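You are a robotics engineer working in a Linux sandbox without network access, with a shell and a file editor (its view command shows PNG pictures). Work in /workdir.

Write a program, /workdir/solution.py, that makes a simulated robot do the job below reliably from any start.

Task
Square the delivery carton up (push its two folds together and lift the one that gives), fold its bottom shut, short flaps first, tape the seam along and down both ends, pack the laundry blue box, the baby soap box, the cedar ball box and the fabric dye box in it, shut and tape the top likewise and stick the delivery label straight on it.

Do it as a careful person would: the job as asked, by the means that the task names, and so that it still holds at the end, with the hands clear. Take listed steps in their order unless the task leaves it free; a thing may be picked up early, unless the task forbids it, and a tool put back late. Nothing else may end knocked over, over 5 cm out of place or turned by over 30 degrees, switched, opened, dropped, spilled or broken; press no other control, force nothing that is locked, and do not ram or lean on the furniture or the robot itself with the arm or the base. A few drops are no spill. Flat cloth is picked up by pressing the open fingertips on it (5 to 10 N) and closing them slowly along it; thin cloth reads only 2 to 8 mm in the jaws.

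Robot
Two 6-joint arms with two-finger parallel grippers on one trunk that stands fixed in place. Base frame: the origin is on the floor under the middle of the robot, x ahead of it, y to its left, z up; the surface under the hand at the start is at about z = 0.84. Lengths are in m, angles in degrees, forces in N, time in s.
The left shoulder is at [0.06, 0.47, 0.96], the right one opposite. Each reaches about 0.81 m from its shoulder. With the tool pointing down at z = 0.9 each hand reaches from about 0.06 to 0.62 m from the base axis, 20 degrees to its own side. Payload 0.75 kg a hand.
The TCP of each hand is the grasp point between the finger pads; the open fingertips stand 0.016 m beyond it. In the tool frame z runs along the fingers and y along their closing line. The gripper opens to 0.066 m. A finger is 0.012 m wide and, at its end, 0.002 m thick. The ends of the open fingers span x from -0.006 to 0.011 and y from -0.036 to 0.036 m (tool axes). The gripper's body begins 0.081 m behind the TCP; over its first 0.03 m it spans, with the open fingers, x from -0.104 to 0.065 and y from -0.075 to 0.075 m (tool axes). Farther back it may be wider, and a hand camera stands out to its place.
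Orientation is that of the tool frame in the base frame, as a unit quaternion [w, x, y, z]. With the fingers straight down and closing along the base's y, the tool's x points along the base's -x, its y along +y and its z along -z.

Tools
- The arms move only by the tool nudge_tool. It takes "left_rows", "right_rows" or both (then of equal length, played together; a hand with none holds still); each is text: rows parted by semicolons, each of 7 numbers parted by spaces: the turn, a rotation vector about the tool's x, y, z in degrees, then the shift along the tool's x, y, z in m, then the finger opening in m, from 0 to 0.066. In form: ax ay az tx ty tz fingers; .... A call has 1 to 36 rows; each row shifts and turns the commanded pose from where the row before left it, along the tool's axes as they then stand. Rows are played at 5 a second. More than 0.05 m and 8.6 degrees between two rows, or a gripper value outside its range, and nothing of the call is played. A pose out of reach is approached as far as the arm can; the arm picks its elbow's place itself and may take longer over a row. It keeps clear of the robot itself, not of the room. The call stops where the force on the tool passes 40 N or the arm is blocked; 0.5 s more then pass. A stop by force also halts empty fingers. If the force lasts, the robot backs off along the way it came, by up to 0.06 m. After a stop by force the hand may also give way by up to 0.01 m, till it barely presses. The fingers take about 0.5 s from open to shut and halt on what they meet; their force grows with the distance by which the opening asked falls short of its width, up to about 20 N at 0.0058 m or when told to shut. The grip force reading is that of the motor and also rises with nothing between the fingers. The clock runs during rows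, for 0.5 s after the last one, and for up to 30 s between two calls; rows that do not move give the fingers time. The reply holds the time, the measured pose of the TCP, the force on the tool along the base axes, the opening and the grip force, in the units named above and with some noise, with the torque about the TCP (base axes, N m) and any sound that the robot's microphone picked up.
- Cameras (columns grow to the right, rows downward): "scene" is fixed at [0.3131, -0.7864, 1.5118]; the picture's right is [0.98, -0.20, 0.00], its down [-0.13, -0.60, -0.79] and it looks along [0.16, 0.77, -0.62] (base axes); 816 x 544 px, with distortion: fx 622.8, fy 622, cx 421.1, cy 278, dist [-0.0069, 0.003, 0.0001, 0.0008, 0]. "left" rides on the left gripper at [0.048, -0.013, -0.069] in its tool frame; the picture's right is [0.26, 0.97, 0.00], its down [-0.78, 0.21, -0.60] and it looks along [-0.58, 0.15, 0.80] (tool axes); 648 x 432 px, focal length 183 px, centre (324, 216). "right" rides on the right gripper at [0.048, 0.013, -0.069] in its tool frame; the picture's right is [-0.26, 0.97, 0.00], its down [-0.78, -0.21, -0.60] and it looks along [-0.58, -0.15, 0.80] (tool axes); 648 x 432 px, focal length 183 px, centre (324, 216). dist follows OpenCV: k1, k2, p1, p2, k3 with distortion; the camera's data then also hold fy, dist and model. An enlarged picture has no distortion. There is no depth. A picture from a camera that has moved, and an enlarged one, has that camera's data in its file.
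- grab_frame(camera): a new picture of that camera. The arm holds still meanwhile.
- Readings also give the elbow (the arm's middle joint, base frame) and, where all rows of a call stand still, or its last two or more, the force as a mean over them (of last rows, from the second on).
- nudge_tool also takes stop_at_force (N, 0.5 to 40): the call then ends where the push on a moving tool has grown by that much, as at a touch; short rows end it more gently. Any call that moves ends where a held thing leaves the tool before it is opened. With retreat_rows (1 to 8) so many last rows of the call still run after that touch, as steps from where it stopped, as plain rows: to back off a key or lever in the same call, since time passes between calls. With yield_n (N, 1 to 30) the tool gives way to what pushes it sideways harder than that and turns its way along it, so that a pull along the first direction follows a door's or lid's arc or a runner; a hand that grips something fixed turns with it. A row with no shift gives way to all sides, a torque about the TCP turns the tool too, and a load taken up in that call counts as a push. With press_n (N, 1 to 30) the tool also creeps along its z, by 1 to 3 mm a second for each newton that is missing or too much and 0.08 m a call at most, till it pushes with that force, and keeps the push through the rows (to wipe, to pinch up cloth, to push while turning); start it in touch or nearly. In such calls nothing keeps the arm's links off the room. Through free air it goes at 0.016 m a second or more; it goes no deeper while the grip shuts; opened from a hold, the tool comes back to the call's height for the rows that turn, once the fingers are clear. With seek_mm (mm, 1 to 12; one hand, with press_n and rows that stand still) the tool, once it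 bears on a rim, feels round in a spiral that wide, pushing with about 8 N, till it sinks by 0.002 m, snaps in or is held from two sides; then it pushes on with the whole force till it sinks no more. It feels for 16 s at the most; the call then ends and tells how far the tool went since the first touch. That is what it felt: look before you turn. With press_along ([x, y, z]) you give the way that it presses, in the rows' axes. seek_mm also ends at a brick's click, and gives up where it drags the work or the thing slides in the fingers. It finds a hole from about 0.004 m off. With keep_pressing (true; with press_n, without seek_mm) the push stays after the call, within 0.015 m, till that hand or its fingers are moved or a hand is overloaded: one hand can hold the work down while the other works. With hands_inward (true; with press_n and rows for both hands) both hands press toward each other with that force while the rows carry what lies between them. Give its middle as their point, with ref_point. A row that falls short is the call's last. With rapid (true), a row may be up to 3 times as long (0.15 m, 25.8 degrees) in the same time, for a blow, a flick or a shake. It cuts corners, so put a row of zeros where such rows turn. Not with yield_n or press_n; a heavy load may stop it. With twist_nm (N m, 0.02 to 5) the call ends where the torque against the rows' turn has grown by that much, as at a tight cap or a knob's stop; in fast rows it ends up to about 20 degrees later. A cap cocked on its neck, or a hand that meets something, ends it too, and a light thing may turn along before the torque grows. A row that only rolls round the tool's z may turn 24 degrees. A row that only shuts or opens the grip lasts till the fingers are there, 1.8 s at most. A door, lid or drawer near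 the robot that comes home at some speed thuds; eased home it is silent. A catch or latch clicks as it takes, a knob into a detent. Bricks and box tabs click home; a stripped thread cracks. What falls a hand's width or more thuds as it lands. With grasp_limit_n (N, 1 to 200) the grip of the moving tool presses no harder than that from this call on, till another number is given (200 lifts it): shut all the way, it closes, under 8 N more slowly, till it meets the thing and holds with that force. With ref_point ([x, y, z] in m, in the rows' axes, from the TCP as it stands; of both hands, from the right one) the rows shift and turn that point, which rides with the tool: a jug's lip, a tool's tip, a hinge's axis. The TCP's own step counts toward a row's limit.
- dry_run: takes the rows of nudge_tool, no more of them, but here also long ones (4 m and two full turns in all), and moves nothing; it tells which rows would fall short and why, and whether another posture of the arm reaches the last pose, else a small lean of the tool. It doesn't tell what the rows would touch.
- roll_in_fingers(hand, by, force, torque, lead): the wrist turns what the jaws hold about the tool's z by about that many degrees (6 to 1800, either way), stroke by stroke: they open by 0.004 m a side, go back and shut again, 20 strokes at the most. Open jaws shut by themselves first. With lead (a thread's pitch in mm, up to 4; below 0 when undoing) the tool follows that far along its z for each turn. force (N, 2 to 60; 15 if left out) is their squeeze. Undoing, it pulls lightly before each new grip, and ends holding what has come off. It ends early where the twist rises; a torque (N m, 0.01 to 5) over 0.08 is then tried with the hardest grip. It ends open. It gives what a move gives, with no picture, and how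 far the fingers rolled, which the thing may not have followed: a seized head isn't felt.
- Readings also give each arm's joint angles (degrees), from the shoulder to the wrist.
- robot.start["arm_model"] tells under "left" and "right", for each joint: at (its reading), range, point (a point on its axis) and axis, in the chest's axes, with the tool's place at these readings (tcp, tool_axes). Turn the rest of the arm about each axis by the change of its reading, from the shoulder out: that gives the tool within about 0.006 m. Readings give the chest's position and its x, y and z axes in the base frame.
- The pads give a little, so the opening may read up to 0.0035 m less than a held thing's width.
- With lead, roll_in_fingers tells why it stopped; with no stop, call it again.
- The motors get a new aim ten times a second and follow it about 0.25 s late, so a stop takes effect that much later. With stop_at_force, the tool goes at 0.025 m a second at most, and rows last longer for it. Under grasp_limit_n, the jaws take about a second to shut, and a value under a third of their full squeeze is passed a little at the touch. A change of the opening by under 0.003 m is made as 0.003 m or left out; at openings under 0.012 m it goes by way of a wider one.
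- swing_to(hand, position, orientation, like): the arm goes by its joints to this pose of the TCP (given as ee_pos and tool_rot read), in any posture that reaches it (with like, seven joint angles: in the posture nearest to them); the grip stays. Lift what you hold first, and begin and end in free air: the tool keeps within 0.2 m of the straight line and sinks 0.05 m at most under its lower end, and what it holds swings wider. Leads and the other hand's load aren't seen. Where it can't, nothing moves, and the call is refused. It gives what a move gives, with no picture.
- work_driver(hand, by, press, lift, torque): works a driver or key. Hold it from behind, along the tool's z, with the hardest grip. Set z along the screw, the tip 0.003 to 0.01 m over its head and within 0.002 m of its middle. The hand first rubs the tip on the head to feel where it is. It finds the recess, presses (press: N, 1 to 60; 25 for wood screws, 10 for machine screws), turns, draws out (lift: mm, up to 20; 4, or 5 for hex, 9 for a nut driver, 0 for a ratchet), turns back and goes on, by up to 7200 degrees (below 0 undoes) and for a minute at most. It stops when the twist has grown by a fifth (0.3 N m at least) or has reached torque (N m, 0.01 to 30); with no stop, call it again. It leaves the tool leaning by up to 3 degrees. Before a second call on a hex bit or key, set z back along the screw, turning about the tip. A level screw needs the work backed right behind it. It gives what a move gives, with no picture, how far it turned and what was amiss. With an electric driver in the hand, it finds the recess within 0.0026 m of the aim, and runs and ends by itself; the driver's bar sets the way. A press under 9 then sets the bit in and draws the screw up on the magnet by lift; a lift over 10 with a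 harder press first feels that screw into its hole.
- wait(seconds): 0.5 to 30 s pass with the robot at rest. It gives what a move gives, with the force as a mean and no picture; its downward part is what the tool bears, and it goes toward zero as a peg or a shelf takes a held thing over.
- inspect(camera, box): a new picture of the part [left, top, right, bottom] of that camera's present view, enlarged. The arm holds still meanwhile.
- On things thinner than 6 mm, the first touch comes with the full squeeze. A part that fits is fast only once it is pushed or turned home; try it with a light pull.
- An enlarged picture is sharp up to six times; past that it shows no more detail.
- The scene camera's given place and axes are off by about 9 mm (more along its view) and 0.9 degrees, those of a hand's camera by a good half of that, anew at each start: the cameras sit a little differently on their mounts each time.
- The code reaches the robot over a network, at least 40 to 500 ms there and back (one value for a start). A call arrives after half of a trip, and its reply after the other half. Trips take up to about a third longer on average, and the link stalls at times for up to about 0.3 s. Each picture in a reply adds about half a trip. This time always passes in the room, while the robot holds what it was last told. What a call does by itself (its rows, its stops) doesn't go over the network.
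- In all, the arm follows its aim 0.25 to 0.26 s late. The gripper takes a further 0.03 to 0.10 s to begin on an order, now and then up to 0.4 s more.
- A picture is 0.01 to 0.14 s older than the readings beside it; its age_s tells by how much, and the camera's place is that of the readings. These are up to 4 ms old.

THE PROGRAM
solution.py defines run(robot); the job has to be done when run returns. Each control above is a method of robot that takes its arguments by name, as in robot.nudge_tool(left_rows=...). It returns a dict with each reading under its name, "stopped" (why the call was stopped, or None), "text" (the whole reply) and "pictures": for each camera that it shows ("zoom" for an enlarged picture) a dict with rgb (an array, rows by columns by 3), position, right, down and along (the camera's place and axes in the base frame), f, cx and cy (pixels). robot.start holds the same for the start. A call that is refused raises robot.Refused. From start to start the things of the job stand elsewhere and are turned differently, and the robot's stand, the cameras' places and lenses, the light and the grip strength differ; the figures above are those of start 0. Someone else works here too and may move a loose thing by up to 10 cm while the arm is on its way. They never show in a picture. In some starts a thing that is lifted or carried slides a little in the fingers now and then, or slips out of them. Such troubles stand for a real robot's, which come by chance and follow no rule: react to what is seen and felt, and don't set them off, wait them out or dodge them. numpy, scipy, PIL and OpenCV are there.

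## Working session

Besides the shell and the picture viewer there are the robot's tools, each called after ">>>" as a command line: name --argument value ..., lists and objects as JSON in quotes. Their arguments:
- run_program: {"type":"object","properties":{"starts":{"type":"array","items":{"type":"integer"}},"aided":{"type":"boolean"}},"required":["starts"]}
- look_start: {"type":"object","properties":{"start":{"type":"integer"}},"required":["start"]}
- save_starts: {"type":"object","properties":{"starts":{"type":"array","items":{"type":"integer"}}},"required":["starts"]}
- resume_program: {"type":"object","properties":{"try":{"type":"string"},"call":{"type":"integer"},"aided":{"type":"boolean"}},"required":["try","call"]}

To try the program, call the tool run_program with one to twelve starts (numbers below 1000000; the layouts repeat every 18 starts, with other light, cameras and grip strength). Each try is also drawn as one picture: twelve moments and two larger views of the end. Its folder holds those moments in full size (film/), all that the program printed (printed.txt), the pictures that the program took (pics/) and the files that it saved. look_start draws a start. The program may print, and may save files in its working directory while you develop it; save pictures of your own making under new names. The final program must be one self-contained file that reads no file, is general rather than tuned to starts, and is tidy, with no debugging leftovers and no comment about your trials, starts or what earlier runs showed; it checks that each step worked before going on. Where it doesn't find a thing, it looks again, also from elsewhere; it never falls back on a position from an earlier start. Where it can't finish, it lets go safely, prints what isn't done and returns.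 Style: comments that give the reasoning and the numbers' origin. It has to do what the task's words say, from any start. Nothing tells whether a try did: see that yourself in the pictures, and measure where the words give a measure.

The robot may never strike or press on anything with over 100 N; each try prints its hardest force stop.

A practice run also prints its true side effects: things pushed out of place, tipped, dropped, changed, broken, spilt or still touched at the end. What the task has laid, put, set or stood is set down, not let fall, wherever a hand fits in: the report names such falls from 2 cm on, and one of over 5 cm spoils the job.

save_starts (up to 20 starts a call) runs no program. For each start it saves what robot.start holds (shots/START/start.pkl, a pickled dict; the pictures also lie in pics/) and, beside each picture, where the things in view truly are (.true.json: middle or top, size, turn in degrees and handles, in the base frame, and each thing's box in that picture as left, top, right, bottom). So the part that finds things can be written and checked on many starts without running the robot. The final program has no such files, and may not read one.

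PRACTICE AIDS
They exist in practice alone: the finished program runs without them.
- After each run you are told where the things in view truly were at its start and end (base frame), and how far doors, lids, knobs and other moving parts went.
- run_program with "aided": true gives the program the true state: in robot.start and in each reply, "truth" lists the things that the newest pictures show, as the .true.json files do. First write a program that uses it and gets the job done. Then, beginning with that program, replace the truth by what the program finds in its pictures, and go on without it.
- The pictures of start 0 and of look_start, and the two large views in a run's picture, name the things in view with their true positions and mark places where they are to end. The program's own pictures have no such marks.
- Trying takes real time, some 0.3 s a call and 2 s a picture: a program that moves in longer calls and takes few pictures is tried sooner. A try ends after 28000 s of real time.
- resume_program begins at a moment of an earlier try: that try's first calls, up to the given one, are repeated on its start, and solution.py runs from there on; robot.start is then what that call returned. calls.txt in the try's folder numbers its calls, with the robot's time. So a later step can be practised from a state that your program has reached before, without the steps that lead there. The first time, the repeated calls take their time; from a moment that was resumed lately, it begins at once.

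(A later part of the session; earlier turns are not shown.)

```bash
cd /workdir; cat src/a_geom.py src/b_arm.py
```

```text
import itertools
import math
import re

import cv2
import numpy as np
from scipy.ndimage import gaussian_filter1d, map_coordinates
from scipy.optimize import least_squares

# ---------------------------------------------------------------- geometry

X, Y, Z = np.eye(3)
EYE = np.eye(3)


class Trouble(Exception):
    """A step could not be done or did not hold."""


class Stopped(Trouble):
    """The robot ended a move early."""


def vec(*values):
    return np.array(values, float)


def norm(v):
    return float(np.linalg.norm(v))


def unit(v):
    return np.asarray(v, float) / norm(v)


def sind(a):
    return math.sin(math.radians(a))


def cosd(a):
    return math.cos(math.radians(a))


def wrap(a, period=360.0):
    return (a + period / 2) % period - period / 2


def heading(v):
    return math.degrees(math.atan2(v[1], v[0]))


def turn(rotvec):
    """Rotation matrix of a rotation vector given in degrees."""
    return cv2.Rodrigues(np.radians(np.asarray(rotvec, float)))[0]


def turn_of(R):
    """Rotation vector of a matrix, in degrees."""
    s = vec(R[2, 1] - R[1, 2], R[0, 2] - R[2, 0], R[1, 0] - R[0, 1]) / 2
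    c = (np.trace(R) - 1) / 2
    if c > -0.9:
        return np.degrees(s * (math.atan2(norm(s), c) / norm(s) if norm(s) > 1e-12 else 1.0))
    return np.degrees(cv2.Rodrigues(R)[0].ravel())


def rot_z(a):
    c, s = cosd(a), sind(a)
    return np.array([[c, -s, 0], [s, c, 0], [0, 0, 1.0]])


def rot_y(a):
    c, s = cosd(a), sind(a)
    return np.array([[c, 0, s], [0, 1.0, 0], [-s, 0, c]])


def rot_x(a):
    c, s = cosd(a), sind(a)
    return np.array([[1.0, 0, 0], [0, c, -s], [0, s, c]])


def from_quat(q):
    s = norm(q[1:])
    return turn(np.asarray(q[1:]) / s * 2 * math.degrees(math.atan2(s, q[0]))) if s > 1e-9 else EYE


def to_quat(R):
    v = turn_of(R)
    a = norm(v)
    return [cosd(a / 2)] + [float(c) for c in v / max(a, 1e-9) * sind(a / 2)]


def aim(azimuth, dip, roll=0.0):
    """Tool axes with the fingers toward `azimuth`, `dip` below level; at roll 0 the jaws close level."""
    return rot_z(azimuth) @ rot_y(90 + dip) @ rot_z(roll)


def axes(z, y):
    """Tool axes with the fingers along z, closing as nearly along y as can be."""
    z = unit(z)
    y = unit(y - z * (y @ z))
    return np.column_stack([np.cross(y, z), y, z])


class Pose:
    """A place p and axes R. `a * b` chains two poses, `a(points)` maps points."""

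    def __init__(self, p=(0, 0, 0), R=EYE):
        self.p, self.R = np.asarray(p, float), R

    def __mul__(self, other):
        return Pose(self.p + self.R @ other.p, self.R @ other.R)

    def __call__(self, points):
        return np.asarray(points, float) @ self.R.T + self.p

    def __add__(self, shift):
        return Pose(self.p + shift, self.R)

    def __sub__(self, shift):
        return Pose(self.p - shift, self.R)

    def inv(self):
        return Pose(-self.R.T @ self.p, self.R.T)

    def ahead(self, distance):
        return self + self.R[:, 2] * distance

    def turned(self, rotvec, about):
        R = turn(rotvec)
        return Pose(about + R @ (self.p - about), R @ self.R)

    def toward(self, other, share):
        return Pose(self.p + (other.p - self.p) * share, self.R @ turn(turn_of(self.R.T @ other.R) * share))


CORNERS = np.array(list(itertools.product((-1, 1), repeat=3)), float)
EDGES = [(a, b) for a in range(8) for b in range(a + 1, 8) if np.abs(CORNERS[a] - CORNERS[b]).sum() == 2]


def block(centre, size, R=EYE):
    """The eight corners of a cuboid; things are modelled as arrays of these."""
    return np.asarray(centre, float) + (CORNERS * np.asarray(size) / 2) @ R.T


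def span(x, y, z):
    return block([np.mean(x), np.mean(y), np.mean(z)], [x[1] - x[0], y[1] - y[0], z[1] - z[0]])


def half_axes(blocks):
    return np.stack([blocks[:, 4] - blocks[:, 0], blocks[:, 2] - blocks[:, 0], blocks[:, 1] - blocks[:, 0]], 1) / 2


def ray_hits(origin, points, blocks, limit=np.inf):
    """Whether each ray from origin through a point meets a block within `limit` times its length."""
    if not len(blocks) or not len(points):
        return np.zeros(len(points), bool)
    E = half_axes(blocks)
    E = E / (E * E).sum(2, keepdims=True)
    start = np.einsum('bij,bj->bi', E, origin - blocks.mean(1))[:, None]
    step = (points - origin) @ E.transpose(0, 2, 1)
    step = np.where(np.abs(step) < 1e-9, 1e-9, step)
    t0, t1 = (-1 - start) / step, (1 - start) / step
    near, far = np.minimum(t0, t1).max(2), np.maximum(t0, t1).min(2)
    return ((near < far) & (far > 0) & (near < limit)).any(0)


def distances(points, blocks):
    """Signed distance of every point from every block: an array of blocks by points."""
    E = half_axes(blocks)
    half = np.linalg.norm(E, axis=2)
    d = np.abs((points[None] - blocks.mean(1)[:, None]) @ (E / half[..., None]).transpose(0, 2, 1)) - half[:, None]
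    return np.linalg.norm(np.maximum(d, 0), axis=2) + np.minimum(d.max(2), 0)
from a_geom import *
# ---------------------------------------------------------------- the arms

# Link lengths and joint ranges as robot.start["arm_model"] gives them, taken back to all joints at zero.
UPPER_ARM, FOREARM, HAND = vec(0.0595, 0, 0.3), 0.3, 0.2
JOINT_LOW, JOINT_HIGH = vec(-175, -104, 2, -175, -105, -175), vec(175, 70, 178, 175, 126, 175)
LINKS = ((rot_z, 2, 0 * X), (rot_y, 1, 0 * X), (rot_y, 1, UPPER_ARM), (rot_z, 2, 0.2 * Z), (rot_y, 1, 0.1 * Z),
         (rot_z, 2, 0.07 * Z))
# Mass (kg) and its centre for the links after the waist: typical for an arm of this build.
MASSES = ((1, 0.80, vec(0.02, 0, 0.227)), (2, 0.39, 0.105 * Z), (3, 0.27, 0.05 * Z), (4, 0.13, 0.047 * Z),
          (5, 0.60, vec(-0.015, 0, 0.045)))
# A joint rests off its command by SAG per N m of weight, and trails it by STICK plus DRAG per N m
# (degrees, fitted to the readings against the commands).
SAG = vec(0.31, 0.22, 0.12, 0.55, 0.25, 0.3)
STICK = vec(0.16, 0.50, 0.35, 0.22, 0.26, 0.19)
DRAG = vec(0, 0.10, 0.04, 0, 0, 0)
OPEN = 0.066
TIP = 0.016  # the fingertips stand this far beyond the TCP
# Beyond this distance from shoulder to wrist, the joints' friction alone reads as 40 N and stops the arm.
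REACH = 0.555


def tip(point, R):
    """The tool's pose that puts the fingertips at a point."""
    return Pose(point - R[:, 2] * TIP, R)


def finger_points(opening, steps=1):
    """Points on both fingers in tool axes: 12 mm wide at the tip, 52 mm wide and 20 mm thick at the root."""
    profile = ((TIP, 0.006, 0, 0.002), (0.006, 0.009, 0.001, 0.007), (-0.006, 0.013, 0.002, 0.012),
               (-0.02, 0.017, 0.004, 0.018), (-0.035, 0.021, 0.005, 0.024), (-0.05, 0.027, 0.007, 0.027),
               (-0.07, 0.021, 0.007, 0.027))
    rings = np.array([[(0.002 + sx * wide, sy * (opening / 2 + y), z) for y in (inner, outer) for sx in (-1, 0, 1)
                       for sy in (-1, 1)] for z, wide, inner, outer in profile])
    return np.concatenate([np.linspace(a, b, steps + 1)[1:] for a, b in zip(rings, rings[1:])] + [rings[:1]]).reshape(-1, 3)


# The finger rail, the motor, the camera block on its bracket, and the wrist (tool axes, measured in pictures).
HAND_BLOCKS = np.array([span((-0.025, 0.027), (-0.075, 0.075), (-0.097, -0.072)),
                        span((-0.038, 0.015), (-0.035, 0.035), (-0.13, -0.08)),
                        span((-0.07, -0.035), (-0.02, 0.02), (-0.132, -0.108)),
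                        span((-0.107, -0.064), (-0.023, 0.023), (-0.135, -0.09)),
                        span((-0.025, 0.025), (-0.03, 0.03), (-0.2, -0.13))])


def edge_points(blocks, step=0.018):
    points = []
    for B in blocks:
        for a, b in EDGES:
            points += list(np.linspace(B[a], B[b], 2 + int(norm(B[a] - B[b]) / step)))
    return np.unique(np.round(points, 5), axis=0)


def rod(a, b, width):
    along = unit(b - a)
    return block((a + b) / 2, (width, width, norm(b - a)), axes(along, X if abs(along[0]) < 0.9 else Y))


class Arm:
    """One arm. Poses and joint angles here are true ones; `error` is what the motors' readings lack."""

    def __init__(self, name):
        self.name = name
        self.side = 1 if name == 'left' else -1
        self.shoulder = vec(0.06, 0.47 * self.side, 0.96)
        self.signs = vec(-self.side, 1, 1, -self.side, 1, -self.side)  # the left arm's roll joints count backward
        self.error = np.zeros(6)
        self.base = self.drawn = Pose(self.shoulder)  # where the arm truly stands, and where its controller has it
        self.mount = np.zeros(6)  # the hand camera's shift (mm) and turn (degrees) on its mount
        stalk = span((0.025, 0.064), (-0.013 * self.side - 0.012, -0.013 * self.side + 0.012), (-0.088, -0.064))
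        self.blocks = np.concatenate([HAND_BLOCKS, [stalk]])
        self.body = edge_points(self.blocks)
        self.load = None  # (mass, centre in tool axes) of what is carried
        self.grip = OPEN
        self.trail = np.zeros(6)  # per joint, from -1 to 1: the way it last moved
        self.trim = np.zeros(6)  # what the model of sag and friction lacks at the present place
        self.read = self.q = self.pose = self.force = self.opening = self.goal = self.q_goal = self.sent = None

    def frames(self, q, base=None):
        """Each joint's point, the axes after it and its own axis; and the tool's pose."""
        p, R, joints = (base or self.base).p, (base or self.base).R, []
        for angle, (rot, axis, offset) in zip(q, LINKS):
            p = p + R @ offset
            R = R @ rot(angle)
            joints.append((p, R, R[:, axis]))
        return joints, Pose(p + R[:, 2] * (HAND - 0.07), R)

    def forward(self, q, base=None):
        return self.frames(q, base)[1]

    def stretch(self, pose):
        """Distance from shoulder to wrist; the arm is straight at 0.606 m."""
        return norm(pose.p - pose.R[:, 2] * HAND - self.shoulder)

    def postures(self, pose, margin=0.0):
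        """The joint angles that give this pose, elbow up: none, one or two."""
        pose = self.base.inv() * pose
        w = pose.p - pose.R[:, 2] * HAND
        upper = norm(UPPER_ARM)
        c = (w @ w - upper ** 2 - FOREARM ** 2) / (2 * upper * FOREARM)
        if abs(c) > 1:
            return []
        bend, crank = math.acos(c), math.atan2(UPPER_ARM[0], UPPER_ARM[2])
        lean = math.atan2(math.hypot(w[0], w[1]), w[2]) - math.atan2(FOREARM * math.sin(bend), upper + FOREARM * c)
        arm = np.degrees([math.atan2(w[1], w[0]), lean - crank, bend + crank])
        M = (rot_z(arm[0]) @ rot_y(arm[1] + arm[2])).T @ pose.R
        found = [np.r_[arm, np.degrees([math.atan2(s * M[1, 2], s * M[0, 2]),
                                        math.atan2(s * math.hypot(M[0, 2], M[1, 2]), M[2, 2]),
                                        math.atan2(s * M[2, 1], -s * M[2, 0])])] for s in (1, -1)]
        return [q for q in found if (q - self.error > JOINT_LOW + margin).all()
                and (q - self.error < JOINT_HIGH - margin).all()]

    def posture(self, pose, like):
        return min(self.postures(pose, 1.0), key=lambda q: np.abs(q - like).sum(), default=None)

    def courses(self, poses, margin=4.0):
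        """The ways to go through all these poses without a jump of the joints: each a list of postures."""
        found = []
        for q in self.postures(poses[0], margin):
            way = [q]
            for pose in poses[1:]:
                way += [q for q in self.postures(pose, margin) if np.abs(q - way[-1]).max() < 45][:1]
            if len(way) == len(poses):
                found.append(way)
        return found

    def with_roll(self, pose, q):
        """The posture near q that keeps q's forearm roll, has the fingertips where `pose` has them, and its axes
        as nearly as that allows."""
        def miss(change):
            at = self.forward(q + np.insert(change, 3, 0))
            return np.r_[(at.ahead(TIP).p - pose.ahead(TIP).p) * 3000, turn_of(at.R @ pose.R.T)]

        return q + np.insert(least_squares(miss, np.zeros(5)).x, 3, 0)

    def weight(self, q):
        """The torque of gravity about each joint."""
        joints, tool = self.frames(q)
        masses = [(link, mass, joints[link][0] + joints[link][1] @ centre) for link, mass, centre in MASSES]
        if self.load:
            masses.append((5, self.load[0], tool(self.load[1])))
        return vec(*[sum(9.81 * mass * (axis[1] * (at[0] - p[0]) - axis[0] * (at[1] - p[1]))
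                         for link, mass, at in masses if link >= j) for j, (p, _, axis) in enumerate(joints)])

    def command(self, q):
        """The pose to command so that the arm truly comes to q, against its sag and friction."""
        torque = self.weight(q)
        lead = self.trail * (STICK + DRAG * np.abs(torque)) - SAG * torque + self.trim
        return self.forward(q - self.error + lead, self.drawn)

    def pressing(self, pose, force):
        """The pose to aim for so that the fingertips, kept at `pose` by what they touch, push with `force`."""
        q = self.posture(pose, self.q_goal)
        if q is None:
            return pose
        at = pose.ahead(TIP).p
        return self.forward(q + SAG * vec(*[axis @ np.cross(at - p, force) for p, _, axis in self.frames(q)[0]]))

    def points(self, pose, opening=None, fingers=True):
        tips = finger_points(self.grip if opening is None else opening)
        return pose(np.concatenate([self.body, tips]) if fingers else self.body)

    def limbs(self, q):
        """Upper arm, forearm and wrist housing as blocks."""
        joints = self.frames(q)[0]
        elbow, wrist, R = joints[2][0], joints[4][0], joints[3][1]
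        return np.array([rod(self.shoulder, elbow, 0.07), rod(elbow, wrist, 0.055),
                         block(wrist + R @ vec(0, 0, -0.015), (0.075, 0.085, 0.09), R)])

    def solid(self, q, opening=None):
        """The whole arm as blocks."""
        half = (self.grip if opening is None else opening) / 2
        fingers = [span((0.002 - wide, 0.002 + wide), sorted((s * (half + inner), s * (half + outer))), z)
                   for s in (-1, 1) for wide, inner, outer, z in ((0.011, 0, 0.009, (0, TIP)),
                                                                  (0.019, 0.002, 0.02, (-0.028, 0)),
                                                                  (0.027, 0.004, 0.027, (-0.072, -0.028)))]
        return np.concatenate([self.limbs(q), self.forward(q)(np.concatenate([self.blocks, fingers]))])


class Rig:
    """Both arms, driven in true poses."""

    def __init__(self, robot):
        self.robot = robot
        self.left, self.right = self.arms = Arm('left'), Arm('right')
        self.reply = None
        self.mount = np.zeros(6)  # the scene camera's shift (mm) and turn (degrees)
        self.tints = dict.fromkeys(('scene', 'left', 'right'), (1, 1, 1))
        self.take(robot.start)
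        for arm in self.arms:
            arm.grip = arm.opening
            self.adopt(arm)

    def take(self, reply):
        self.reply = reply
        for arm in self.arms:
            if arm.name + '_ee_pos' in reply:
                angles = reply[arm.name + '_joint angles']
                arm.read = vec(*angles[:2], *angles[3:]) * arm.signs
                arm.told = Pose(reply[arm.name + '_ee_pos'], from_quat(reply[arm.name + '_tool_rot']))
                arm.force = vec(*reply.get(arm.name + '_mean force', reply[arm.name + '_contact_force']))
                arm.opening = reply[arm.name + '_opening']
            arm.q = arm.read + arm.error
            arm.pose = arm.forward(arm.q) + (arm.told.p - arm.forward(arm.read, arm.drawn).p)
        return reply

    def adopt(self, arm):
        """After a stop the command is not known; it is taken to be the one that holds the arm where it is."""
        arm.trail, arm.trim = np.zeros(6), np.zeros(6)
        arm.goal, arm.q_goal, arm.sent = arm.pose, arm.q, arm.command(arm.q)

    def swing(self, arm, q):
        """Go straight by the joints to a posture, through free air."""
        trail, arm.trail, arm.trim = arm.trail, np.clip((q - arm.q) / 2, -1, 1), np.zeros(6)
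        sent, angles = arm.command(q), [float(a) for a in (q - arm.error) * arm.signs]
        try:
            reply = self.take(self.robot.swing_to(hand=arm.name, position=[float(c) for c in sent.p],
                                                  orientation=to_quat(sent.R), like=angles[:2] + [0.0] + angles[2:]))
        except self.robot.Refused as refusal:
            # It refuses wide arcs, and ways close by the other arm. Rows cannot pass the straight wrist.
            print('refused', arm.name, arm.q_goal.round(), q.round(), refusal)
            arm.trail, far = trail, np.abs(q - arm.q_goal).max()
            if far < 60 and q[4] * arm.q_goal[4] > 0:
                return self.follow({arm: np.linspace(arm.q_goal, q, 2 + int(far / 5))[1:]})
            if far < 25:
                raise Stopped(f'the {arm.name} arm cannot swing: {refusal}')
            between = max((arm.q_goal + (q - arm.q_goal) * share for share in (0.4, 0.6)), key=lambda at: abs(at[4]))
            self.swing(arm, between)
            return self.swing(arm, q)
        arm.goal, arm.q_goal, arm.sent = arm.forward(q), q, sent
        if reply['stopped'] or norm(arm.pose.p - arm.goal.p) > 0.03:
            self.adopt(arm)
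            raise Stopped(f'the {arm.name} arm was stopped on its way: {reply["stopped"]}')

    def rows(self, arm, pose, grip):
        """The rows of nudge_tool that take an arm on to a true pose, or to a posture."""
        q, pose = (arm.posture(pose, arm.q_goal), pose) if isinstance(pose, Pose) else (pose, arm.forward(pose))
        if q is None or (np.abs(q - arm.q_goal).max() > 60 and abs(q[4]) > 22):
            raise Trouble(f'the {arm.name} hand cannot reach {pose.p.round(3)}')
        step = q - arm.q_goal
        if abs(step[3]) > 20:  # with the wrist nearly straight, the forearm has to roll far; it does so in stages
            first = self.rows(arm, arm.with_roll(pose, arm.q_goal + step * 18 / abs(step[3])), grip)
            return first + self.rows(arm, pose, grip)
        arm.trail = np.clip(arm.trail + step / 0.12, -1, 1)
        arm.trim = arm.trim * math.exp(-np.abs(step).max() / 25)
        sent = arm.command(q)
        local = arm.sent.inv() * sent
        arm.goal, arm.q_goal, arm.sent, arm.grip = pose, q, sent, grip
        spin = turn_of(local.R)
        parts = math.ceil(max(norm(local.p) / 0.048, norm(spin) / 8.3, 1e-6))
        return ['%.4f %.4f %.4f %.6f %.6f %.6f %.4f' % (*spin / parts, *turn(-spin * k / parts) @ local.p / parts, grip)
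                for k in range(parts)]

    def move(self, ways, speed=0.12, spin=30.0, hold=0, **options):
        """Move each arm through its list of poses, the arms' legs in step. A number in a list sets the jaws."""
        ways = {arm: way if isinstance(way, list) else [way] for arm, way in ways.items()}
        state = {arm: (arm.goal, arm.grip) for arm in ways}
        paths = {arm: [] for arm in ways}
        for leg in range(max(map(len, ways.values()))):
            ends, count = {}, 1
            for arm, way in ways.items():
                item = way[min(leg, len(way) - 1)]
                pose, grip = state[arm]
                ends[arm] = (item if isinstance(item, tuple) else (item, grip) if isinstance(item, Pose)
                             else (pose, item))
                step = pose.inv() * ends[arm][0]
                count = max(count, math.ceil(5 * max(norm(step.p) / speed, norm(turn_of(step.R)) / spin) - 1e-6),
                            3 if ends[arm][1] != grip else 1)
            for arm in ways:
                paths[arm] += [(state[arm][0].toward(ends[arm][0], k / count), ends[arm][1])
                               for k in range(1, count + 1)]
            state = ends
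        steps = [{arm: paths[arm][k] for arm in ways} for k in range(len(paths[next(iter(ways))]))]
        steps += steps[-1:] * hold
        for _ in range(4):
            done, stop = self.play(steps, options)
            if not stop:
                return
            # A flap that slides off a finger is also told as a held thing leaving; that is no reason to end.
            if 'left the tool' not in stop or any(arm.load for arm in ways):
                break
            steps = steps[done:]
        raise Stopped(f'a move was stopped: {stop}')

    def follow(self, ways, **options):
        """Play postures, one a row: for ways on which a wrist goes straight, where poses would be ambiguous."""
        stop = self.play([{arm: (q, arm.grip) for arm, q in zip(ways, postures)} for postures in zip(*ways.values())],
                         options)[1]
        if stop:
            raise Stopped(f'a move was stopped: {stop}')

    def play(self, steps, options):
        """Send the steps, 36 rows a call. Returns how many were done, and why the rest was not."""
        arms = list(steps[0])
        saved = [dict(vars(arm)) for arm in arms]
        rows, owner = {arm: [] for arm in arms}, []
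        try:
            for index, step in enumerate(steps):
                some = {arm: self.rows(arm, *step[arm]) for arm in arms}
                count = max(map(len, some.values()))
                owner += [index] * count
                for arm in arms:
                    rows[arm] += some[arm] + ['0 0 0 0 0 0 %.4f' % arm.grip] * (count - len(some[arm]))
        except Trouble:
            for arm, state in zip(arms, saved):
                vars(arm).update(state)
            raise
        for first in range(0, len(owner), 36):
            text = {arm.name + '_rows': '; '.join(rows[arm][first:first + 36]) for arm in arms}
            stop = self.take(self.robot.nudge_tool(**text, **options))['stopped']
            if stop:
                row = re.search(r'row (\d+)', stop)
                done = owner[min(first + (int(row[1]) - 1 if row else 0), len(owner) - 1)]
                for arm in arms:
                    self.adopt(arm)
                    arm.grip = steps[done][arm][1]
                return done, stop
        return len(steps), None

    def settle(self, *arms, within=0.0012, tries=3):
        """In free air: take out what the readings still lack of the goal."""
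        for _ in range(tries):
            off = [arm for arm in arms if norm(arm.goal.p - arm.pose.p) > within]
            if not off:
                return
            for arm in off:
                lack = arm.q_goal - arm.q
                lack = np.where(np.abs(lack) > 0.07, np.clip(lack, -2, 2), 0)
                onward = lack * arm.trail > 0.5 * np.abs(lack)
                arm.trim = arm.trim + np.where(onward, lack, 0)
                arm.trail = np.where(lack != 0, np.sign(lack), arm.trail)
            self.move({arm: arm.goal for arm in off})
```

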